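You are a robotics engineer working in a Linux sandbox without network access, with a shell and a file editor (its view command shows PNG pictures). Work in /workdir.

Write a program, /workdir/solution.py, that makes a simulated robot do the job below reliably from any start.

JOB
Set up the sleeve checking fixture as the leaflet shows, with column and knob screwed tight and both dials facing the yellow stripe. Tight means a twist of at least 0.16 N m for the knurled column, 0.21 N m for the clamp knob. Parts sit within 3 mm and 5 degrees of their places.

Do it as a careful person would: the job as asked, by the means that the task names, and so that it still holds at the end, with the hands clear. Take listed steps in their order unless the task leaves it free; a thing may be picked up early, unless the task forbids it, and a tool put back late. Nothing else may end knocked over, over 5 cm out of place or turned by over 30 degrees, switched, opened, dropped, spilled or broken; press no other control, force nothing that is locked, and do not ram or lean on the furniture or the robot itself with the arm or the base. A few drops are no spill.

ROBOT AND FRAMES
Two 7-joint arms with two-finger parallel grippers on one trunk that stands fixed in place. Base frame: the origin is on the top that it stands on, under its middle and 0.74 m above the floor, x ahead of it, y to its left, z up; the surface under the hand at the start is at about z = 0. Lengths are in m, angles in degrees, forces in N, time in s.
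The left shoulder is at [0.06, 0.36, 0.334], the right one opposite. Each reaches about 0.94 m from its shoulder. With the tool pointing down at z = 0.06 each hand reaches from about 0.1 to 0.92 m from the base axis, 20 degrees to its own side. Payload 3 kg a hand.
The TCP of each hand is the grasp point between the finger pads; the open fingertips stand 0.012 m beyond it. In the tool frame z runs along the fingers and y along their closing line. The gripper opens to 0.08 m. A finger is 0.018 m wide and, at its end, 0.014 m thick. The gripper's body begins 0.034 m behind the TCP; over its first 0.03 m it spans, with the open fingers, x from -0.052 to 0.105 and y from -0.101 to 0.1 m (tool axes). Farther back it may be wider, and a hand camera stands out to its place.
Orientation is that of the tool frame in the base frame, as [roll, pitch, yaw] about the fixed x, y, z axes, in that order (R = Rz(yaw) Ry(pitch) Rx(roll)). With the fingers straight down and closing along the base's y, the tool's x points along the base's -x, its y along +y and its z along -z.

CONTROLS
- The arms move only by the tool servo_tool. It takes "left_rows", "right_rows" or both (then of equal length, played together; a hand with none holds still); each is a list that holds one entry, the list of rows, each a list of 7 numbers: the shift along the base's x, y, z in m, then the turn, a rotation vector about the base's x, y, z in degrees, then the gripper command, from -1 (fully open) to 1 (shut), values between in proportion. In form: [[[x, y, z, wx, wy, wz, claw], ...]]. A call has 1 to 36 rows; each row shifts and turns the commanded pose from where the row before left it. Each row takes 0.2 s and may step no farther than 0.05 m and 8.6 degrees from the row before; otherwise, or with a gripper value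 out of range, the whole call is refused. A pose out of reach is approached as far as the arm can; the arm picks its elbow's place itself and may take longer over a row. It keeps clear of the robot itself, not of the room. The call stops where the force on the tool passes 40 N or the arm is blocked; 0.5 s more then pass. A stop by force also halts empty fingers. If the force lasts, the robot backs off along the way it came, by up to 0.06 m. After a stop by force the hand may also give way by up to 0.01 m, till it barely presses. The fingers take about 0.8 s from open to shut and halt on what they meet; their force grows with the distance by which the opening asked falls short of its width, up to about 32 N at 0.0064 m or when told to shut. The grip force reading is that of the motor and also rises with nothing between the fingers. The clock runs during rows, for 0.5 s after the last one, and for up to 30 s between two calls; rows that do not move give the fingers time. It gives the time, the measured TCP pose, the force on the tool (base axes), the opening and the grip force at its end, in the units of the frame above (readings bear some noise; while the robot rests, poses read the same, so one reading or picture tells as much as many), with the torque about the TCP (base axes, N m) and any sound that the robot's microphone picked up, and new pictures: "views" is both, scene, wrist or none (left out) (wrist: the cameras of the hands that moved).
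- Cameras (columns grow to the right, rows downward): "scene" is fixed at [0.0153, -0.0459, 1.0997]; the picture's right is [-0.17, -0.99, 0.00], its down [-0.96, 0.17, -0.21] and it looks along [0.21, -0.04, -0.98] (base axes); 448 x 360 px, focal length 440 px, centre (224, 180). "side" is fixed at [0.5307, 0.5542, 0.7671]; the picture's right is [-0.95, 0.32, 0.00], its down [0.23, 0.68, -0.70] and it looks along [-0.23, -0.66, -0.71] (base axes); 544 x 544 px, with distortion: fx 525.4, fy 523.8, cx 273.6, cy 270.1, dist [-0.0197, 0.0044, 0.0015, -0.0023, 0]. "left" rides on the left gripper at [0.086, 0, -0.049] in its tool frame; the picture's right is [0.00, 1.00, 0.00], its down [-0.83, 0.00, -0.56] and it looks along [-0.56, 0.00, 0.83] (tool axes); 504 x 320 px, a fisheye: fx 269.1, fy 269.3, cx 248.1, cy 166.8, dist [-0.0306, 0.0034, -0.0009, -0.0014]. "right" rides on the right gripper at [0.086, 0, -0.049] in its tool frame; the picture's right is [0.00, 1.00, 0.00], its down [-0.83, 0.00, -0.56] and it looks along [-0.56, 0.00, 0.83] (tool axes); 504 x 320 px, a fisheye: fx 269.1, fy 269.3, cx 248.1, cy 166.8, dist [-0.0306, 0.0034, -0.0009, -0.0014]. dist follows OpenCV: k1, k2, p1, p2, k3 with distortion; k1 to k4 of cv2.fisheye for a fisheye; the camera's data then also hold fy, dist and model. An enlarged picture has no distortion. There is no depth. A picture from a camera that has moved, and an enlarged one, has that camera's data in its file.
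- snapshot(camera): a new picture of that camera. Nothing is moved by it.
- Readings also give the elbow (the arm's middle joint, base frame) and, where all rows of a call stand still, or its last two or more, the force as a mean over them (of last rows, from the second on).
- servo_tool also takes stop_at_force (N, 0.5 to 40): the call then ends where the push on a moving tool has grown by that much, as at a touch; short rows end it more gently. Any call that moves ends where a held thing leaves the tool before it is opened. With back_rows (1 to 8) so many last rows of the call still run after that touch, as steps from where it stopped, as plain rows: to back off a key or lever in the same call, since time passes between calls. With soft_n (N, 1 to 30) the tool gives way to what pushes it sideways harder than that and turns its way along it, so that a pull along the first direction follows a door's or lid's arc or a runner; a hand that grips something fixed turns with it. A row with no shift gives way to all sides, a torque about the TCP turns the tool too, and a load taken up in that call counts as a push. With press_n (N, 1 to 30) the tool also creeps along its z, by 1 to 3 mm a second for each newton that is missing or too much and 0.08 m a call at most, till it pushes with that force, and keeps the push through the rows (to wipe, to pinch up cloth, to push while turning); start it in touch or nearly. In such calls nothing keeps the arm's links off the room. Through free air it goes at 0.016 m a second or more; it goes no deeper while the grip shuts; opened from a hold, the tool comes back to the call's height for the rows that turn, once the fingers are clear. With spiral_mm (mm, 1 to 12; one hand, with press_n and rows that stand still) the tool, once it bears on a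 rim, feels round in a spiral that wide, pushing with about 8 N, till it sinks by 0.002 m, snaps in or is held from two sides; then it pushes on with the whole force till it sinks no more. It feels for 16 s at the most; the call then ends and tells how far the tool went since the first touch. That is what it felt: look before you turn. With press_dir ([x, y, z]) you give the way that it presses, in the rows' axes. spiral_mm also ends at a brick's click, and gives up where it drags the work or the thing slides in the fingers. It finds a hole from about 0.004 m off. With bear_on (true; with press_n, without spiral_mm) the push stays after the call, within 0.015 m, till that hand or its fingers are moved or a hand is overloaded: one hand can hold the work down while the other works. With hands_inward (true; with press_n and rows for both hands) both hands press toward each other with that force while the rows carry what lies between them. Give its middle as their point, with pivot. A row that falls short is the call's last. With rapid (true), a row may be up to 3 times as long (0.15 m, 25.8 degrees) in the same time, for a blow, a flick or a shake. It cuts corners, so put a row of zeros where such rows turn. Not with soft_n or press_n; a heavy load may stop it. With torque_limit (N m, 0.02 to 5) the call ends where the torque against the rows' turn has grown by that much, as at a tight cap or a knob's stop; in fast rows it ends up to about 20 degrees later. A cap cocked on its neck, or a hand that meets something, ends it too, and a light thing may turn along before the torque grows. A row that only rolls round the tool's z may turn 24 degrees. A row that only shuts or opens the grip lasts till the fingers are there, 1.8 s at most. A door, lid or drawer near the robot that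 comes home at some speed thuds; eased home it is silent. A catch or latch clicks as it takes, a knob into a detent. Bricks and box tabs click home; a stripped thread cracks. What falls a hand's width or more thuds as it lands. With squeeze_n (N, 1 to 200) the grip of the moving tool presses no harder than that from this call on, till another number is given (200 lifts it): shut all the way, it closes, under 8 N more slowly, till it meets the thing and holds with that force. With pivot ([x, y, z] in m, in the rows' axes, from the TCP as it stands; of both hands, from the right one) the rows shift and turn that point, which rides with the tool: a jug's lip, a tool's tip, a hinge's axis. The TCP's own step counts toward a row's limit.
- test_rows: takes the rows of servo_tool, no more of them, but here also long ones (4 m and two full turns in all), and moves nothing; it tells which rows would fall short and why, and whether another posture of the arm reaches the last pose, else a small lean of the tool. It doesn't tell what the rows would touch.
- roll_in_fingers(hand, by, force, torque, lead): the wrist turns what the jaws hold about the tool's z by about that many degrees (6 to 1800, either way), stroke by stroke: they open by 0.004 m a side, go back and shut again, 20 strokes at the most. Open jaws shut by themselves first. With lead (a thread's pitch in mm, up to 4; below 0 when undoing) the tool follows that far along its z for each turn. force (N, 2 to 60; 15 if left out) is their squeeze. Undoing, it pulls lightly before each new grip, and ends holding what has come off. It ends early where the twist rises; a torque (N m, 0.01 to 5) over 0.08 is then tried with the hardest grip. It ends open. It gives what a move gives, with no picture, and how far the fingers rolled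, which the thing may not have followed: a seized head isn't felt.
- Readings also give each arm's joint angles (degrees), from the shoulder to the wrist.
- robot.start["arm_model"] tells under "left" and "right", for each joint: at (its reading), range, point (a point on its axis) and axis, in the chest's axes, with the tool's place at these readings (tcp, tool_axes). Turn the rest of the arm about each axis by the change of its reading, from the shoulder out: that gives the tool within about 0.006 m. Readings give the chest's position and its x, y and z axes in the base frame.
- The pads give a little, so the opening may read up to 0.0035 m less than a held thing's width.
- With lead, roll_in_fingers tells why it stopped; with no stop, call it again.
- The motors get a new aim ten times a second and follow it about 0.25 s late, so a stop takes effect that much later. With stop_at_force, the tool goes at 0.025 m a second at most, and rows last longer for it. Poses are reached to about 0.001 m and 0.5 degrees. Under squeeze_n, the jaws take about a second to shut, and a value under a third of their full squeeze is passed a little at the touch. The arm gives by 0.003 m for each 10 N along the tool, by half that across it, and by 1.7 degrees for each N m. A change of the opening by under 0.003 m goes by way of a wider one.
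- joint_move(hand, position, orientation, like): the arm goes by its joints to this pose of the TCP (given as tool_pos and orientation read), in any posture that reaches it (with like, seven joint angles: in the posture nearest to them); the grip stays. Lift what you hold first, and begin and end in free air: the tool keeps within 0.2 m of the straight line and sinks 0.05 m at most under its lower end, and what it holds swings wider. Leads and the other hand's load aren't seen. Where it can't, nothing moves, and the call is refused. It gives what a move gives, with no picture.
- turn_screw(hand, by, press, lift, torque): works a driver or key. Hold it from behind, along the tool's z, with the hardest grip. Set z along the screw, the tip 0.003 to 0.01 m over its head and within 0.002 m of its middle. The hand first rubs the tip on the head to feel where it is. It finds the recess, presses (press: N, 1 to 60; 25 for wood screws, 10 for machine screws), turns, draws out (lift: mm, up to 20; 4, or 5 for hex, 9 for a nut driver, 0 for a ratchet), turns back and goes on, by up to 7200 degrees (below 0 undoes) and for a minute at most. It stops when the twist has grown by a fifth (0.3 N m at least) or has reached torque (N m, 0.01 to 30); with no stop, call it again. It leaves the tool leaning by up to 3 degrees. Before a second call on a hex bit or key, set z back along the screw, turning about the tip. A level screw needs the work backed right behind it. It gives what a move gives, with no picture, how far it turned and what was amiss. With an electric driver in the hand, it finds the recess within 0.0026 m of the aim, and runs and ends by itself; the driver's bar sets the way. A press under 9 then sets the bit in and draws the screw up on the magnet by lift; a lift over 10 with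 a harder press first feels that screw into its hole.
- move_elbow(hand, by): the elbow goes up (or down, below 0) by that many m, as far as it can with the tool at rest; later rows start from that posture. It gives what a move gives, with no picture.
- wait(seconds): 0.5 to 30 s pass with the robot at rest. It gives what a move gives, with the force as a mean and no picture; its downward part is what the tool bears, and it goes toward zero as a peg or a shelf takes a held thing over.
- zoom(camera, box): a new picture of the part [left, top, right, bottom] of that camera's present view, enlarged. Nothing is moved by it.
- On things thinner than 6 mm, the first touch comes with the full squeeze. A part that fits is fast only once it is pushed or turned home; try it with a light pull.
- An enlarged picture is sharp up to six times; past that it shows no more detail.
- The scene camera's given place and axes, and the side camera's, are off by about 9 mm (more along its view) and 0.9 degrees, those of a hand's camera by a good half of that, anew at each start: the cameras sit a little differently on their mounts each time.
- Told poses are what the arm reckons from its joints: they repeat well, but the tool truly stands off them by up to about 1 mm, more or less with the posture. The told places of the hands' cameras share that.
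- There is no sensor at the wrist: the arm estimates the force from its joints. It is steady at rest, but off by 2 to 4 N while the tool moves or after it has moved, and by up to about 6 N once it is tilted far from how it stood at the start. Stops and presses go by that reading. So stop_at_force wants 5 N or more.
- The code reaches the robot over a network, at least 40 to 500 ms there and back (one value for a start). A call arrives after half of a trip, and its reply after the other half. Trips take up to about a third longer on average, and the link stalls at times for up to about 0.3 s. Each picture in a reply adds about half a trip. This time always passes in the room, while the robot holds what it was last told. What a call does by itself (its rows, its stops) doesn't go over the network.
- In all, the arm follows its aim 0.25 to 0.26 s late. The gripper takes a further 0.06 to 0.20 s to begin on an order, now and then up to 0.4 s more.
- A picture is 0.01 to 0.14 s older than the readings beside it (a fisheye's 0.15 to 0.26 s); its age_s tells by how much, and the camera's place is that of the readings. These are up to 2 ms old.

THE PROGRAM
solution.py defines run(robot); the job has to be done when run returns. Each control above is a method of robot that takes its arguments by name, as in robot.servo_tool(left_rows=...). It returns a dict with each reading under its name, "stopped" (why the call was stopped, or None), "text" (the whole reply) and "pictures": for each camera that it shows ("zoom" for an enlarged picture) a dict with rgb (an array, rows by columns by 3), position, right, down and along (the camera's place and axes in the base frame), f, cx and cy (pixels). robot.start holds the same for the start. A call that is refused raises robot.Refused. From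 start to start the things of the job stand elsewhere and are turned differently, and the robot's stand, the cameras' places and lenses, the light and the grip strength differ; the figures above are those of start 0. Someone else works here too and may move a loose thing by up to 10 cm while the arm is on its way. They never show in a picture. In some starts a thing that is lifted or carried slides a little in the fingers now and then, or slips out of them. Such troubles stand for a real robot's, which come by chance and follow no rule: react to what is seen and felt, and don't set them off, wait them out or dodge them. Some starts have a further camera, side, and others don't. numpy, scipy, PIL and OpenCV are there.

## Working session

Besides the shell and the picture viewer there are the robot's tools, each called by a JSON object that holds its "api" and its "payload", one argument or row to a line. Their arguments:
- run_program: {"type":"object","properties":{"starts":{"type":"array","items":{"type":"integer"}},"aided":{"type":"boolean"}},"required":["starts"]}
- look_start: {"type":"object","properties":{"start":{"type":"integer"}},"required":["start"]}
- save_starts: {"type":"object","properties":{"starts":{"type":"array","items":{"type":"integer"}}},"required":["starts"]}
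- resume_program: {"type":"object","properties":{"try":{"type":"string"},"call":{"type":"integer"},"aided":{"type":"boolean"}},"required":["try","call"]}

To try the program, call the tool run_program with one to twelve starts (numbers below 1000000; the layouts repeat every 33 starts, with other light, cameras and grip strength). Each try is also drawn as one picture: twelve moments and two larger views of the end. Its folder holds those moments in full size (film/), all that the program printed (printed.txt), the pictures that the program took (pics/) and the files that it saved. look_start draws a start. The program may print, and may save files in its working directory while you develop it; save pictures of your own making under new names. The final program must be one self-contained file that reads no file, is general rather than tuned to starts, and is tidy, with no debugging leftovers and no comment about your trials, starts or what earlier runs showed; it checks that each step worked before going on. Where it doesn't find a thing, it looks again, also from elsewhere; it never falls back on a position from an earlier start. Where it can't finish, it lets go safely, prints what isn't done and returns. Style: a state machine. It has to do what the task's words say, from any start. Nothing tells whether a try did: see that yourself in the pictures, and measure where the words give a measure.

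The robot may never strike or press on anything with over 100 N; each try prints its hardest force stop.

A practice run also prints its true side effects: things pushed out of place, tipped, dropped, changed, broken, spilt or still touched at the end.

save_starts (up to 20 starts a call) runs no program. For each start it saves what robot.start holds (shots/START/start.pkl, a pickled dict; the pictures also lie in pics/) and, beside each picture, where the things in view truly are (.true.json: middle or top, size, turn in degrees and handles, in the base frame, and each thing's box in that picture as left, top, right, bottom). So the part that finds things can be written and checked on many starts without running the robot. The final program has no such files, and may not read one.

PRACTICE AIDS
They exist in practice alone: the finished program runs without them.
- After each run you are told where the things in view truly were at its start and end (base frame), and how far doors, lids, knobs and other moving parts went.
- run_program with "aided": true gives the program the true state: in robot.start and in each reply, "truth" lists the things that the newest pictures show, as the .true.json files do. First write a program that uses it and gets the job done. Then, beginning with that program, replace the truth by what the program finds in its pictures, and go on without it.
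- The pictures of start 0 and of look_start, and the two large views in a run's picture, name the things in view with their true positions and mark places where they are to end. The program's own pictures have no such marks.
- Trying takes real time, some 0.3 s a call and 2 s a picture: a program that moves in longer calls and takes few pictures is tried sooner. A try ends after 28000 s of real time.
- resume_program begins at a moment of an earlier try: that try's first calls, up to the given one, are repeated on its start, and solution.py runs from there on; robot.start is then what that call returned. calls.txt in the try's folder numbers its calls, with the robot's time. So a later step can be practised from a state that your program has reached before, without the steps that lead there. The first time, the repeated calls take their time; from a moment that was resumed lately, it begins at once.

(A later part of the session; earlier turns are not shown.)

```bash
cd /workdir && cat src/g_cell.py src/i_survey.py
```

```text
# ---------------------------------------------------------------- the work cell

TABLE = box((-300, 1200), (-1000, 1000), (-100, 0))
CAMERA_POLE = [cylinder(55, (0, 110), (-10, 0)), box((-70, 60), (-35, 35), (60, 110)), cylinder(30, (0, 1100), (-15, 0))]
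CLUTTER = box((-300, 1200), (-1000, 1000), (-100, 105))
UNEXPLORED = [box((0, 310), (-1000, 1000), (-400, 0)).moved(pose(0.53 * X) @ LEAFLET_SLOPE),
              box((660, 1200), (-1000, 1000), (0, 1200))]


@dataclass(eq=False)
class Thing:
    kind: str
    pose: np.ndarray
    score: float = 0.0
    fitted: bool = False
    mishaps: int = 0
    shifts: int = 0

    @property
    def shape(self):
        return SHAPES[self.kind]

    @property
    def middle(self):
        return apply(self.pose, self.shape.middle)

    @property
    def doubtful(self):
        """Whether it may not be there at all: it was faintly seen, or has often foiled the hand."""
        return not self.fitted and (self.score < FAIR_FIT or self.mishaps > 2)

    def solids(self):
        return self.shape.placed(self.pose)


@dataclass(eq=False)
class Seat:
    """A part's place on the base, in mm: how deep it goes onto what receives it, and how far it may fall home."""
    kind: str
    place: tuple
    receiver: str
    depth: float
    drop: float = 0.0
    twist: float = 0.0
    pose: np.ndarray | None = None
    filled_by: Thing | None = None
    tries: int = 0

    def height_of(self, thing):
        """How far above its home a part is that has entered this seat; infinite if it hasn't."""
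        off = thing.middle - apply(self.pose, thing.shape.middle)
        entered = (thing.kind == self.kind and np.linalg.norm(off[:2]) < 4 * MM and -3 < off[2] / MM < self.depth
                   and lean(thing.pose) < 8 and (thing.pose[2, 2] > 0 or self.kind in ("bridge", "washer")))
        return off[2] if entered else np.inf


def seats_on(base):
    """The seats in the leaflet's order."""
    stud, bushes = BASE_HOLES["stud"], (BUSH_SPACING, -BUSH_SPACING)
    seats = [*(Seat("button", (*hole, 9), "base", 13, 7.5) for hole in BASE_HOLES["rest"]),
             Seat("spigot", (*BASE_HOLES["centre"], 9), "base", 13, 4.5),
             Seat("column", (*stud, 22), "base", 14, twist=0.16),
             Seat("pillar", (*BASE_HOLES["pillar"], 9), "base", 13, 1.5),
             Seat("sleeve", (0, 0, 33), "spigot", 10, 3),
             Seat("bridge", (0, 0, 80), "column", 31, 3),
             Seat("washer", (*stud, 92), "column", 19, 9),
             Seat("knob", (*stud, 100), "column", 11, twist=0.21),
             *(Seat("bush", (0, y, 81), "bridge", 11, 4.5) for y in bushes),
             *(Seat("dial", (0, y, 64), "bush", 37, 9) for y in bushes)]
    for seat in seats:
        seat.pose = base.pose @ pose(MM * np.array(seat.place))
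    return seats


class Cell:
    """Both arms and all that is known of the table. One arm works while the other is parked."""

    def __init__(self, robot):
        readings = dict(robot.start)
        self.hands = [Hand(name, robot, readings) for name in ("left", "right")]
        self.things, self.seats, self.outline = [], [], None
        self.fixed = [TABLE, *CAMERA_POLE, *self.hands[0].stand, *self.hands[1].stand]
        for hand in self.hands:
            hand.other_stand = self.other(hand).stand
        self.parking = {hand: self.parking_posture(hand) for hand in self.hands}

    @staticmethod
    def parking_posture(hand):
        foot = hand.arm.points[0] * [1, 1, 0]
        outward = 25 * np.sign(foot[1])
        q, strain = hand.arm.postures(pose(foot + 0.33 * heading(outward) + 0.45 * Z, turn(Z, outward) @ TOOL_DOWN)[None])
        return q[0, strain.argmin()]

    def other(self, hand):
        return self.hands[hand is self.hands[0]]

    def of_kind(self, *kinds):
        return [thing for thing in self.things if thing.kind in kinds]

    def loose_parts(self):
        return [thing for thing in self.things if thing.shape.loose and not thing.fitted]

    def open_seats(self, kind):
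        return [seat for seat in self.seats if seat.kind == kind and seat.filled_by is None]

    def forget(self, thing):
        self.things = [other for other in self.things if other is not thing]

    def on_table(self, point, margin=5 * MM):
        return cv2.pointPolygonTest(self.outline, (float(point[0]), float(point[1])), True) > margin

    def solids(self, but=()):
        """The things on the table and the robot's fixed parts."""
        held = [hand.held for hand in self.hands]
        return self.fixed + [solid for thing in self.things if thing not in but and thing not in held
                             for solid in thing.solids()]

    def bounds(self):
        """The room behind the leaflet is out of bounds."""
        for leaflet in self.of_kind("leaflet"):
            return [box(((leaflet.pose[0, 3] + 0.105) / MM, 1200), (-1000, 1000), (0, 1200))]
        return UNEXPLORED

    def obstacles(self, hand, but=()):
        """All that this hand must keep off once the other one is parked."""
        other = self.other(hand)
        parked = self.parking[other]
        tool = other.arm.chain(parked[None])[2][0]
        return (self.solids(but) + self.bounds() + other.arm.links(parked)
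                + [solid.moved(tool) for solid in PALM + fingers(FULL_OPENING)])

    def is_parked(self, hand):
        return np.abs(hand.posture - self.parking[hand]).max() < 0.2

    def park(self, hand):
        if not self.is_parked(hand):
            self.go(hand, self.parking[hand], self.solids() + self.bounds() + self.other(hand).solids())

    def travel(self, hand, q):
        self.park(self.other(hand))
        self.go(hand, q, self.obstacles(hand))

    @staticmethod
    def go(hand, q, obstacles):
        route = Wayfinder(hand, hand.posture, q, obstacles + [CLUTTER], hand.carried_balls()).route()
        if route is None:
            raise Setback(f"no free way for the {hand.name} arm")
        hand.follow(route)

    def picture(self, hand, target, radius):
        picture = hand.picture(target, radius, [solid for each in self.hands for solid in each.solids()])
        self.explain(picture)
        return picture

    def explain(self, picture):
        for board in self.of_kind("pin block", "parts board"):
            picture.claim(board.shape, board.pose)

    def viewpoints(self, hand, target, span, elevations, apart_from, subject):
        """Postures from which this hand sees the target, each with its cost."""
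        choices = list(itertools.product(range(0, 360, 30), elevations))
        tools = np.array([hand.viewing_pose(target, span, yaw, elevation) for yaw, elevation in choices])
        eyes = (tools @ hand.mount)[:, :3, 3]
        costs = np.array([2.5 * elevations.index(elevation) for _, elevation in choices])
        costs += 40 * np.maximum(0, 0.08 - tools[:, 0, 3])
        for picture in apart_from:
            costs += [0.3 * max(0.0, 40 - angle(eye - target, picture.eye - target)) for eye in eyes]
        obstacles = self.obstacles(hand, but=[subject])
        spots = target + 0.012 * np.array([X, Y, -X, -Y]) + 0.004 * Z
        for solid in obstacles:
            costs += 3 * (solid.hides(spots, eyes[:, None]) & (solid.gap(spots) > 0)).sum(axis=1)
        q, strain = hand.arm.postures(tools)
        costs = costs[:, None] + strain + 0.6 * np.abs(q - hand.posture).max(axis=2) + 1.5 * self.is_parked(hand)
        q, costs = q.reshape(-1, 7), costs.ravel()
        costs[clearance(obstacles + [CLUTTER], *hand.arm.balls(q, HAND_BALLS)) < TRAVEL_MARGIN] = np.inf
        best = costs.reshape(strain.shape).argmin(axis=1) + strain.shape[1] * np.arange(len(tools))
        return [(costs[k], hand, q[k]) for k in best if np.isfinite(costs[k])]

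    def look(self, target, radius, span=0.28, elevations=(80, 62), apart_from=(), subject=None, hands=None):
        """A picture of the target from the best free viewpoint; the first elevations are preferred."""
        hands = hands or [hand for hand in self.hands if distance(target, hand.arm.points[0]) < 1.0]
        views = []
        for extra in (0, 1, 2):
            views += [(cost + 2 * extra, hand, q) for each in hands for cost, hand, q in
                      self.viewpoints(each, target, span + 0.08 * extra, elevations, apart_from, subject)]
            views.sort(key=lambda view: view[0])
            if views and views[0][0] < 6 + 2 * extra:
                break
        for _, hand, q in views[:6]:
            try:
                self.travel(hand, q)
            except Setback:
                continue
            if hand.held is None and hand.asked_opening < 0.9 * FULL_OPENING:
                hand.set_opening(FULL_OPENING)
            return self.picture(hand, target, radius)
        return None

    def rise(self):
        """Takes both hands straight up, then back from the table's far edge, and parks them."""
        for hand in self.hands:
            hand.slide(shifted(hand.tool, Z * max(0.0, 0.36 - hand.tool[2, 3])))
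            hand.slide(shifted(hand.tool, X * min(0.0, 0.5 - hand.tool[0, 3])))
        for hand in sorted(self.hands, key=lambda each: distance(each.posture, self.parking[each])):
            self.park(hand)


# ---------------------------------------------------------------- looking over the table

def sweep_spots(round_number):
    """Spots that cover the table row by row; each round takes other ones."""
    xs, ys = ((0.13, 0.33, 0.53), np.linspace(0.6, -0.6, 7)) if round_number % 2 == 0 else (
        (0.05, 0.23, 0.43, 0.6), np.linspace(-0.7, 0.7, 8))
    return [np.array([x, y, 0.01]) for row, y in enumerate(ys) for x in xs[::1 - 2 * (row % 2)]]


def overview(cell, spot, round_number=0):
    return cell.look(spot, 0.145, 0.42 - 0.04 * min(round_number, 2), ((86, 70, 55), (68, 82, 55))[round_number > 0])


def views_of_base(cell, hand, base):
    """Groups of pictures of the base: one with only the wrist turning between them, the others single."""
    top = apply(base.pose, BASE_TOP * MM * Z)
    q, strain = hand.arm.postures(pose(top + 0.13 * Z, TOOL_DOWN) @ SPINS[::4])
    rolled, singles = [], []
    for roll in np.linspace(hand.arm.low[6] + 0.5, hand.arm.high[6] - 0.5, 4):
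        with suppress(Setback):
            cell.travel(hand, np.r_[q.reshape(-1, 7)[strain.argmin(), :6], roll])
            rolled.append(cell.picture(hand, top, 0.1))
    for span, elevations in ((0.25, (86, 75)), (0.4, (55, 65)), (0.3, (35, 45))):
        singles += filter(None, [cell.look(top, 0.11, span, elevations, singles, base, [hand])])
    return [rolled, *zip(singles)]


def find_furnishings(cell, pictures):
    """Adds the boards and the leaflet that the pictures show and that aren't known yet."""
    for kind in ("parts board", "pin block", "leaflet"):
        if not cell.of_kind(kind):
            cell.things += filter(None, [find_large(kind, pictures, cell, 5 * MM)])
    for picture in pictures:
        cell.explain(picture)


def guesses_from(picture, thing, cell):
    """Poses near the thing's believed place that one picture suggests, at several distances from the camera."""
    for place, poses in sites(thing.kind, picture, cell):
        if distance(place[:2], thing.middle[:2]) < max(thing.shape.radius, 0.025):
            T = best_fit(thing.kind, poses, [picture], cell.solids())[0]
            ray = unit(apply(T, thing.shape.middle) - picture.eye)
            yield from (*poses, *(shifted(T, depth * MM * ray) for depth in range(-15, 16, 5)))


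def examine(cell, thing):
    """Looks at a part from close by and from two sides or more. It is kept, in its true pose, only if it is there."""
    shape, pictures, best = thing.shape, [], (thing.pose, 0.0, [])
    guesses = [*shaken(thing.pose, shape, 6), thing.pose @ flipped(thing.kind)]
    before = thing.middle  #dev
    cell.forget(thing)
    while len(pictures) < 4 and (not best[2] or 0.8 * FAINT_FIT < best[1] < FAIR_FIT):
        picture = cell.look(thing.middle, shape.radius + 0.035, 0.25 + shape.radius / 2, (56, 70, 45, 84), pictures)
        if picture is None:
            break
        guesses += guesses_from(picture, thing, cell)
        for pair in ((other, picture) for other in pictures if distance(other.eye, picture.eye) > 0.05):
            best = max(best, (*best_fit(thing.kind, guesses, pair, cell.solids(), 250), pair), key=lambda fit: fit[1])
        pictures.append(picture)
    thing.pose, thing.score, pair = best
    log('  examine', thing.kind, round(thing.score, 2), before.round(3), '->', thing.middle.round(4), 'tilt', round(angle(thing.pose[:3, 2], Z)), [p.n for p in pictures], [p.n for p in pair], overlaps(thing, cell), TRUTH(thing))  #dev
    if thing.score < GOOD_FIT or overlaps(thing, cell) or apply(thing.pose, shape.skin)[:, 2].min() < -5 * MM:
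        return False
    thing.pose = settled(thing, pair, cell)
    cell.things.append(thing)
    for other in sorted(cell.of_kind(thing.kind), key=lambda each: each.score)[:-COUNTS[thing.kind]]:
        if other.doubtful and other is not thing:
            cell.forget(other)
    return True


def missing_kinds(cell):
    return [kind for kind, count in COUNTS.items() if sum(not thing.doubtful for thing in cell.of_kind(kind)) < count]


def find_parts(cell, pictures, kinds):
    """Adds the missing parts that the pictures show and a close look bears out."""
    doubted = []
    for thing in sorted((each for kind in kinds for each in candidates(kind, pictures, cell)),
                        key=lambda each: -each.score):
        if thing.kind not in missing_kinds(cell) or overlaps(thing, cell):
            continue
        log(' candidate', thing.kind, round(thing.score, 2), thing.middle.round(3), TRUTH(thing))  #dev
        like = [place for kind, place in doubted if kind == thing.kind]
        if len(like) < 4 and all(distance(place, thing.middle) > 0.02 for place in like):
            place = thing.middle
            if not examine(cell, thing):
                doubted.append((thing.kind, place))


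def survey(cell, attempt):
    """Finds the base, tunes both cameras on it, and finds all else that lies in plain view."""
    pictures, cell.things = [], []
    for hand in cell.hands:
        hand.calibration = Calibration()
    for round_number in (attempt, attempt + 1):
        pictures += filter(None, (overview(cell, spot, round_number) for spot in sweep_spots(round_number)))
        for calibration in {picture.calibration for picture in pictures}:
            calibration.learn_wood([picture for picture in pictures if picture.calibration is calibration])
        base = find_large("base", pictures, cell, 20 * MM)
        if base:
            break
    else:
        raise Setback("the fixture's base was not found")
    cell.things = [base]
    groups = [group for hand in sorted(cell.hands, key=cell.is_parked) for group in views_of_base(cell, hand, base)]
    if not calibrate([hand.calibration for hand in cell.hands], groups, base):
        raise Setback("the cameras' views of the base do not agree")
    cell.seats, cell.outline = seats_on(base), table_outline(pictures)
    find_furnishings(cell, pictures)
    log('large', [(t.kind, t.pose[:3, 3].round(4).tolist()) for t in cell.things])  #dev
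    find_parts(cell, pictures, COUNTS)
    for kind in missing_kinds(cell):
        search(cell, kind, None, 1)
    return base


def search(cell, kind, near, rounds=3):
    """Looks for the missing parts of a kind, first round this place or their board and then all over the table."""
    for board in cell.of_kind("pin block" if kind in PIN_LENGTHS else "parts board")[:near is None]:
        near = board.middle
    for round_number in range(1, rounds + 1):
        spots = sweep_spots(round_number)
        if near is not None:
            near = near * [1, 1, 0] + 0.01 * Z
            spots = [near] + sorted(spots, key=lambda spot: distance(spot, near))
        for spot in spots:
            if kind not in missing_kinds(cell):
                return
            pictures = [overview(cell, spot, round_number)] if cell.on_table(spot, -0.08) else []
            if any(pictures):
                find_furnishings(cell, pictures)
                find_parts(cell, pictures, missing_kinds(cell))
```

```bash
cd /workdir && cat src/h_find.py
```

```text
# ---------------------------------------------------------------- finding the base, the boards and the leaflet

FOOTPRINTS = {"base": ((-58, 50), (-128, 128)), "pin block": ((-92, 92), (-95, 95)),
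              "parts board": ((-122, 122), (-120, 120)), "leaflet": ((-96, 52), (-210, 210))}
MAP_CELL = 6 * MM
MAP_POINTS = np.stack(np.meshgrid(np.arange(-0.1, 0.85, MAP_CELL), np.arange(-0.85, 0.85, MAP_CELL), [0.012],
                                  indexing="ij"), axis=-1)[:, :, 0]


def cover_map(pictures):
    """The table from above: 1 where something covers the wood, -1 where it is bare, 0 where it wasn't seen."""
    covered, seen = np.zeros((2, *MAP_POINTS.shape[:2]), np.float32)
    for picture in pictures:
        shown = picture.shows(MAP_POINTS)
        bare = picture.colours[picture.index(picture.project(MAP_POINTS)[0])] == WOOD
        covered += shown * np.where(bare, -1, 1)
        seen += shown
    return covered / np.maximum(seen, 1)


def table_outline(pictures):
    bare = cv2.morphologyEx((cover_map(pictures) < 0).astype(np.uint8), cv2.MORPH_OPEN, np.ones((4, 4), np.uint8))
    return cv2.convexHull(MAP_POINTS[bare > 0][:, :2].astype(np.float32))


def footprint_guesses(kind, cover, count=8):
    """Level poses at which the thing's footprint is covered and the wood round it is bare."""
    footprint = box(*FOOTPRINTS[kind], (-100, 100))
    ticks = np.arange(-45, 46) * MAP_CELL
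    around = np.stack(np.meshgrid(ticks, ticks, [0], indexing="ij"), axis=-1)[:, :, 0]
    yaws = np.arange(0, 360, 8)
    responses = []
    for yaw in yaws:
        gap = footprint.gap(around @ turn(Z, yaw))
        within, without = (gap < 0) & (gap > -0.03), (gap >= 0) & (gap < 0.015)
        responses.append(cv2.filter2D(cover, -1, (within / within.sum() - without / without.sum()).astype(np.float32),
                                      borderType=cv2.BORDER_CONSTANT))
    best, best_yaw = np.max(responses, axis=0), yaws[np.argmax(responses, axis=0)]
    guesses = []
    for _ in range(count):
        at = np.unravel_index(best.argmax(), best.shape)
        T = pose(MAP_POINTS[at] * [1, 1, 0], turn(Z, best_yaw[at]))
        middle = footprint.pose[:3, 3]
        guesses += [T @ pose(middle, turn(Z, quarter)) @ pose(-middle) for quarter in (0, 90, 180, 270)]
        best[np.linalg.norm(MAP_POINTS - MAP_POINTS[at], axis=-1) < 0.02] = -np.inf
    return np.array(guesses)


def showing(pictures, shape, poses, share=0.15):
    """The pictures that hold a fair part of the shape at any of these poses."""
    points = apply_all(np.array(poses), shape.points[:60])
    return [picture for picture in pictures if picture.inside(picture.project(points)[0]).mean(axis=1).max() > share]


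def find_large(kind, pictures, cell, slack=2.5 * MM):
    """The base, a board or the leaflet, or None."""
    shape = SHAPES[kind]
    cover = cover_map(pictures)
    cover[clearance([solid for thing in cell.things for solid in thing.solids()],
                    MAP_POINTS[..., None, :] * [1, 1, 0.3]) < 8 * MM] = -1
    guesses = footprint_guesses(kind, cover)
    fit = Fit(shape, guesses, showing(pictures, shape, guesses, 0.25), cell.solids(), LEVEL, samples=150)
    fit.refine(12, 6, 3).keep(4, slack)
    if kind == "leaflet":
        guesses = [T @ pose(panels * LEAFLET_PANEL * MM * Y) for T in fit.poses[:2] for panels in range(-2, 3)]
        fit = Fit(shape, guesses, showing(pictures, shape, guesses, 0.1), cell.solids(), LEVEL, samples=150).refine(6)
    fit.refine(3, 1.5, 0.7).keep(1, slack)
    return Thing(kind, fit.poses[0], 1.0) if fit.score[0] > FAINT_FIT else None


BASE_MARKS = MM * np.array([(x, y, BASE_TOP) for x in (-45, 0, 35) for y in (-70, 0, 70)])


def sighting_of_base(picture, guess, reach):
    """How well a picture shows the base within this reach of a guess, and the pixels of its marks if so."""
    ticks = (np.arange(-most, most + 1, step) for most, step in zip(reach, (6, 6, 8)))
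    guesses = [guess @ pose(MM * np.array(offset)) for offset in itertools.product(*ticks)]
    fit = Fit(SHAPES["base"], guesses, [picture], spread=(20, 20, 10, 0.7, 0.7, 2), samples=100)
    fit.refine(4, 2).keep(10)
    fit.samples = 600
    fit.refine(2, 1, 0.4).keep(1)
    return fit.score[0], picture.project(apply(fit.as_seen(0)[0], BASE_MARKS))[0]


def adjust(calibrations, groups, sightings, base):
    """Finds how the cameras sit and where the base stands, so that the sightings agree; returns their misfits."""
    start = base.pose.copy()
    own_end = 3 + 9 * len(calibrations)
    likely = np.r_[np.full(3, 0.1), np.tile(np.repeat([0.008, 0.012, 0.0005], 3), len(calibrations)),
                   np.tile(np.repeat([0.0005, 0.0015], 3), len(groups))]
    misses = {}

    def misfits(values):
        base.pose = start @ nudge(np.r_[values[:2], 0, 0, 0, values[2]])
        for calibration, own in zip(calibrations, values[3:own_end].reshape(-1, 9)):
            calibration.mount_fix, calibration.offset = nudge(own[:6]), own[6:]
        for group, error in zip(groups, values[own_end:].reshape(-1, 6)):
            for picture in filter(sightings.__contains__, group):
                found, depth = picture.project(apply(base.pose @ nudge(error), BASE_MARKS))
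                misses[picture] = ((found - sightings[picture]) * depth[:, None] / picture.f).ravel()
        return np.concatenate([values / likely, *(miss / (0.3 * MM) for miss in misses.values())])

    best = least_squares(misfits, 0 * likely, loss="soft_l1", f_scale=2, x_scale=likely).x
    misfits(best)
    log('calibrated', len(sightings), np.round([np.abs(m).mean() * 1e3 for m in misses.values()], 2), (best[3:own_end] * 1e3).round(1).tolist(), np.abs(best[own_end:].reshape(-1, 6)[:, :3] * 1e3).max(axis=1).round(1))  #dev
    return {picture: np.abs(miss).mean() for picture, miss in misses.items()}


def calibrate(calibrations, groups, base):
    """Tunes the cameras on pictures of the base; those of a group share one posture and the arm's error there.

    Returns whether enough of them agree in the end.
    """
    for reach, share in (((18, 36, 24), 0.85), ((6, 6, 0), 0.7), ((0, 0, 0), 0.7)):
        sightings = {}
        for calibration in calibrations:
            found = {picture: sighting_of_base(picture, base.pose, reach)
                     for picture in itertools.chain(*groups) if picture.calibration is calibration}
            log('scores', np.round([v[0] for v in found.values()], 2))  #dev
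            least = max([GOOD_FIT, *(share * score for score, _ in found.values())])
            sightings.update({picture: pixels for picture, (score, pixels) in found.items() if score > least})
        misses = adjust(calibrations, groups, sightings, base)
    return all(sum(picture.calibration is calibration and miss < 0.4 * MM for picture, miss in misses.items()) >= 4
               for calibration in calibrations)


# ---------------------------------------------------------------- finding the loose parts

COUNTS = {"bridge": 1, "spigot": 1, "knob": 1, "sleeve": 1, "column": 1, "pillar": 1, "dial": 2, "bush": 2, "button": 3,
          "washer": 1}
GROUNDS = "base", "pin block", "parts board"
PIN_LENGTHS = {"button": 13, "spigot": 13, "pillar": 13, "bush": 11}


def leanings(*rings):
    """Rotations that lean z by each (degrees, count) ring's angle, in count directions, and keep x level."""
    return np.array([turn(Z, 360 * k / count) @ turn(X, degrees) for degrees, count in rings for k in range(count)])


ANY_WAY = leanings((0, 1), (30, 6), (60, 8), (90, 16), (180, 1))
FACE_UP = turn(Y, 90)

# Patches of colour that betray a part: kind, classes, least and greatest half width in mm, height of their middle
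BLOBS = [("button", [BRASS, GLARE], 3.5, 12, 19), ("bush", [BRASS, GLARE], 3.5, 14, 15), ("spigot", [ORANGE], 6, 26, 24),
         ("knob", [RED], 6, 24, 12), ("column", [DARK], 6, 16, 30), ("column", [DARK, PALE, GLARE], 9, 16, 30),
         ("pillar", [DARK, PALE, GLARE], 5, 12, 42)]

# Round rims that betray a part: kind, radius, the rim's pose on the part, the ways in which it may lean
RIMS = [("sleeve", 28, pose(30 * MM * Z), leanings((0, 1), (30, 6), (80, 12))),
        ("washer", 13, pose(8 * MM * Z), leanings((0, 1), (33, 8))),
        ("column", 13, pose(58 * MM * Z), leanings((0, 1))),
        ("pillar", 10, pose(71 * MM * Z), leanings((0, 1))),
        ("dial", 21.5, pose(DIAL_CENTRE * MM * Z - 9 * MM * X, FACE_UP.T),
         leanings((0, 1), (28, 8), (52, 12), (72, 18), (90, 20)))]

# Barrels that betray a part where it lies on ground of its own colour: kind, radius, length, height of their middle
BARRELS = [("column", 13, 56, 29), ("pillar", 10, 56, 43)]


def ground_under(point, cell):
    """The height of the table, board or base under a point."""
    tops = [solid.pose[2, 3] + solid.half[2] for thing in cell.of_kind(*GROUNDS)
            for solid in thing.solids() if solid.gap(np.r_[point[:2], solid.pose[2, 3]]) < 0]
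    return max(tops, default=0.0)


def resting(shape, rotations, anchor, picture, pixel, cell):
    """The poses in which the shape, so turned, rests with its anchor point seen at the pixel."""
    rises = -((shape.skin - anchor) @ rotations[:, 2].T).min(axis=0)
    ground = ground_under(picture.on_level(pixel, np.median(rises) + 0.01), cell)
    return [pose(picture.on_level(pixel, rise + ground) - R @ anchor, R) for R, rise in zip(rotations, rises)]


def peaks(values, apart, least):
    """Pixels of the local maxima of a map, highest first."""
    apart = int(apart) | 1
    tops = np.argwhere((values >= cv2.dilate(values, np.ones((apart, apart), np.uint8))) & (values > least))
    return tops[np.argsort(-values[tuple(tops.T)])][:, ::-1]


def millimetre(picture):
    """About how many pixels a millimetre on the table spans."""
    return MM * picture.f / distance(picture.on_level(picture.size / 2, 0.015), picture.eye)


def blob_sites(picture, classes, least, most, base):
    """The middles of patches of these colours and of about this half width, the base's yellow left out."""
    scale = millimetre(picture)
    mask = np.isin(picture.colours, classes).astype(np.uint8)
    behind = picture.on_level(np.column_stack([columns, rows]), 0.0)
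    for patch in YELLOW_PATCHES if BRASS in classes else ():
        mask[rows, columns] &= ~patch.moved(base.pose).hides(behind, picture.eye)
    outlines = cv2.findContours(mask, cv2.RETR_CCOMP, cv2.CHAIN_APPROX_SIMPLE)[0]
    for outline in outlines:
        if cv2.contourArea(outline) < np.pi * (6 * scale) ** 2:
            cv2.drawContours(mask, [outline], -1, 1, cv2.FILLED)
    width = cv2.GaussianBlur(cv2.distanceTransform(np.pad(mask, 1), cv2.DIST_L2, 5)[1:-1, 1:-1], (0, 0), scale) / scale
    return [pixel for pixel in peaks(width, 12 * scale, least * 0.8) if width[pixel[1], pixel[0]] < most]


def level_edges(picture, height, free):
    """The free edges, taken to lie at this height: their points, directions and the normals of their planes of sight."""
    points = picture.on_level(picture.edges[free], height)
    along = unit(picture.on_level((picture.edges + picture.edge_normals[:, ::-1] * [-1, 1])[free], height) - points)
    return points, along, unit(np.cross(points - picture.eye, along))


def barrel_sites(picture, radius, length, free):
    """The middles of lying cylinders of this size, found by their two sides, each with the direction of its axis."""
    height, ticks = 0.016 + radius * MM, np.arange(-200, 201) * MM
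    points, along, planes = level_edges(picture, height, free)
    centre = picture.on_level(picture.size / 2, height)
    found = []
    for frame in (turn(Z, degrees) for degrees in range(0, 180, 4)):
        alike = np.abs(along @ frame[:, 0]) > 0.99
        x, y, _ = ((points[alike] - centre) @ frame).T
        offset = radius * MM / np.maximum(np.abs(planes[alike] @ frame[:, 1]), 0.3)
        sides = (np.histogram2d(x, y + sign * offset, [ticks[::2], ticks])[0].clip(0, 1) for sign in (-1, 1))
        votes = np.multiply(*(cv2.blur(cv2.dilate(side, np.ones((1, 3))), (1, length // 2)) for side in sides))
        found += [(votes[i, j], centre + frame @ [ticks[2 * i], ticks[j], 0], frame[:, 0])
                  for j, i in peaks(cv2.GaussianBlur(votes, (0, 0), 1), 25, 0.1)]
    found.sort(key=lambda site: -site[0])
    return [(middle, axis) for k, (_, middle, axis) in enumerate(found)
            if all(distance(middle, better) > 8 * MM for _, better, _ in found[:k])][:10]


def rim_sites(picture, radius, height, rotations, free):
    """Pixels at which circles of this radius have their middle, each with the way that it leans."""
    scale = millimetre(picture) / 2
    points, _, planes = level_edges(picture, height, free)
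    size = picture.size // 2
    votes = np.zeros((len(rotations), size[1], size[0]), np.float32)
    for layer, rotation in zip(votes, rotations):
        inward = radius * MM * unit(planes - np.outer(planes @ rotation[:, 2], rotation[:, 2]))
        pixels = picture.project(np.vstack([points + inward, points - inward]))[0]
        pixels = np.rint(pixels[picture.inside(pixels)] / 2).astype(int)
        np.add.at(layer, (pixels[:, 1], pixels[:, 0]), 1)
        blur = (0.6 + 0.04 * radius) * scale
        layer[:] = cv2.GaussianBlur(layer, (0, 0), blur) * blur ** 2 / (2 * radius * scale)
    best = votes.max(axis=0)
    return [(2 * pixel, rotations[np.argsort(-votes[:, pixel[1], pixel[0]])[:2 + len(rotations) // 3]])
            for pixel in peaks(best, 1.2 * radius * scale, 0.2)[:5]]


def bridge_guesses(picture, cell):
    count, labels, stats, _ = cv2.connectedComponentsWithStats((picture.colours == BLUE).astype(np.uint8))
    for label in np.flatnonzero(stats[:, cv2.CC_STAT_AREA] > 250 * millimetre(picture) ** 2)[1:]:
        points = picture.on_level(np.argwhere(labels == label)[::7, ::-1], 0.018)
        points = points[picture.shows(points, [solid for thing in cell.of_kind("leaflet") for solid in thing.solids()])]
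        if len(points) > 30:
            middle = points.mean(axis=0)
            along = np.linalg.svd(points - middle, full_matrices=False)[2][0]
            reach = (points - middle) @ along
            yield middle, [pose(middle + along * (end - 0.092 * np.sign(end)), axes(Z, np.cross(along, Z)) @ R)
                           @ pose(-6 * MM * Z) for end in (reach.min(), reach.max())
                           for R in (np.eye(3), turn(X, 15), turn(X, -15), turn(Y, 25), turn(Y, -25), turn(Y, 90))]


def sites(kind, picture, cell):
    """Places in a picture that may show a part of this kind, each with guesses of its pose."""
    shape = SHAPES[kind]
    taken = cell.fixed + [solid for thing in cell.things if thing.kind not in GROUNDS for solid in thing.solids()]
    if kind == "bridge":
        yield from bridge_guesses(picture, cell)
    for block, (owner, x, y, _) in itertools.product(cell.of_kind("pin block"), PIN_BLOCK_HOLES):
        stored = block.pose @ pose(MM * np.array([x, y, PIN_BLOCK_TOP - PIN_LENGTHS.get(kind, 0)]))
        fits = owner == kind or (owner, kind) == ("bush", "button")
        if fits and picture.shows(apply(stored, shape.middle)[None])[0]:
            yield apply(stored, shape.middle), [stored]
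    for seat in cell.open_seats(kind):
        if picture.shows(apply(seat.pose, shape.middle)[None])[0] and seat.tries:
            yield apply(seat.pose, shape.middle), [seat.pose, shifted(seat.pose, Z * seat.depth * MM / 2)]
    for _, classes, least, most, height in (blob for blob in BLOBS if blob[0] == kind):
        for pixel in blob_sites(picture, classes, least, most, *cell.of_kind("base")):
            place = picture.on_level(pixel, BASE_TOP * MM)
            if cell.on_table(place) and picture.shows(place[None], taken)[0]:
                yield place, resting(shape, ANY_WAY, height * MM * Z, picture, pixel, cell)
    free = picture.shows(picture.on_level(picture.edges, 0.004), taken) & ~picture.claimed[1:]
    for _, radius, length, height in (barrel for barrel in BARRELS if barrel[0] == kind):
        for place, axis in barrel_sites(picture, radius, length, free):
            if ground_under(place, cell) > 0:
                rotations, pixel = np.array([axes(axis, Z), axes(-axis, Z)]), picture.project(place)[0]
                yield place, [T for step in range(-15, 16, 5)
                              for T in resting(shape, rotations, (height + step) * MM * Z, picture, pixel, cell)]
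    for _, radius, rim, rotations in (rim for rim in RIMS if rim[0] == kind):
        height = 0.008 + (0.018 if kind == "dial" else rim[2, 3])
        for pixel, leans in rim_sites(picture, radius, height, rotations, free):
            guesses = resting(shape, leans @ rim[:3, :3].T, rim[:3, 3], picture, pixel, cell)
            yield picture.on_level(pixel, height), guesses + [T @ flipped(kind) for T in guesses]


def about_dial(axis, degrees):
    return pose(DIAL_CENTRE * MM * Z, turn(axis, degrees)) @ pose(-DIAL_CENTRE * MM * Z)


def flipped(kind):
    """The turn that puts a part the other way up in the same room."""
    middle = SHAPES[kind].middle
    return about_dial(Z, 180) if kind == "dial" else pose(middle, turn(X, 180)) @ pose(-middle)


def shaken(T, shape, count=16):
    """The pose and some that lie a little off it."""
    about = pose(shape.middle)
    steps = np.random.default_rng(1).normal(size=(count, 6)) * np.repeat([0.7 * MM, 0.06], 3)
    return [T] + [T @ about @ nudge(step) @ inverse(about) for step in steps]


def best_fit(kind, guesses, pictures, blockers, samples=120):
    """The pose, near one of the guesses, that suits the pictures best, and its score."""
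    shape = SHAPES[kind]
    pictures = showing(pictures, shape, guesses)[-4:]
    fit = Fit(shape, guesses, pictures, blockers, samples=60).refine(4, 2).keep(4)
    if kind == "dial" and fit.score[0] > 0.12:
        spins = [T @ about_dial(X, degrees) for T in fit.poses for degrees in range(0, 360, 10)]
        fit = Fit(shape, spins, pictures, blockers, samples=90).refine(2).keep(4)
    if fit.score[0] > 0.22:
        guesses = [*fit.poses[1:], *shaken(fit.poses[0], shape)]
        guesses += [fit.poses[0] @ flipped(kind), *(fit.poses[0] @ pose(k * 6 * MM * X) for k in (-2, -1, 1, 2))]
        fit = Fit(shape, guesses, pictures, blockers, samples=samples).refine(1.5, 0.7).keep(1)
    return fit.poses[0], fit.score[0]


def settled(thing, pictures, cell):
    """A pose that stands flat on what is under it, if the pictures bear that out; else the pose as it is."""
    shape, T = thing.shape, thing.pose
    up = min(((X, -X) if thing.kind == "dial" else (Z, -Z)), key=lambda axis: angle(T[:3, :3] @ axis, Z))
    if angle(T[:3, :3] @ up, Z) > 14:
        return T
    rotation = aligning(T[:3, :3] @ up, Z) @ T[:3, :3]
    ground = ground_under(thing.middle, cell)
    height = -((shape.skin - shape.middle) @ rotation[2]).min()
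    levels = {ground, ground - PIN_LENGTHS.get(thing.kind, 0) * MM}
    guesses = [pose(np.r_[thing.middle[:2], level + height] - rotation @ shape.middle, rotation)
               for level in levels if abs(level + height - thing.middle[2]) < 7 * MM and level >= 0]
    if not guesses:
        return T
    pictures, blockers = showing(pictures, shape, guesses)[-4:], cell.solids(but=[thing])
    flat = Fit(shape, guesses, pictures, blockers, LEVEL, samples=200).refine(2, 1, 0.5).keep(1)
    loose = Fit(shape, [T], pictures, blockers, samples=200).refine(1, 0.5).keep(1)
    return flat.poses[0] if flat.score[0] > 0.93 * loose.score[0] - 0.01 else T


def overlaps(thing, cell):
    """Whether the thing would share its room with another thing or the robot."""
    entered = any(np.isfinite(seat.height_of(thing)) for seat in cell.open_seats(thing.kind))
    others = [other for other in cell.of_kind("leaflet", *COUNTS) if other is not thing and not (entered and other.fitted)
              and (other.kind == thing.kind or other.score > min(FAIR_FIT, thing.score))]
    sunk = clearance([solid for other in others for solid in other.solids()],
                     apply(thing.pose, thing.shape.skin)[:, None]) < -2 * MM
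    grounds = cell.fixed + [solid for ground in cell.of_kind(*GROUNDS) for solid in ground.solids()]
    return (sunk.mean() > 0.06 or clearance(grounds, thing.middle[None]) < -7 * MM
            or any(distance(thing.middle, other.middle) < 7 * MM for other in others))


def candidates(kind, pictures, cell):
    """Things of this kind that the pictures may show, the clearest first."""
    found, tried = [], []
    for picture in pictures:
        for place, guesses in sites(kind, picture, cell):
            if cell.on_table(place) and all(distance(place, other) > (0.004 if score < CLEAR_FIT else 0.012)
                                            for other, score in tried):
                thing = Thing(kind, *best_fit(kind, guesses, pictures, cell.solids()))
                tried.append((place, thing.score))
                if thing.score > FAINT_FIT:
                    found.append(thing)
    return sorted(found, key=lambda thing: -thing.score)
```

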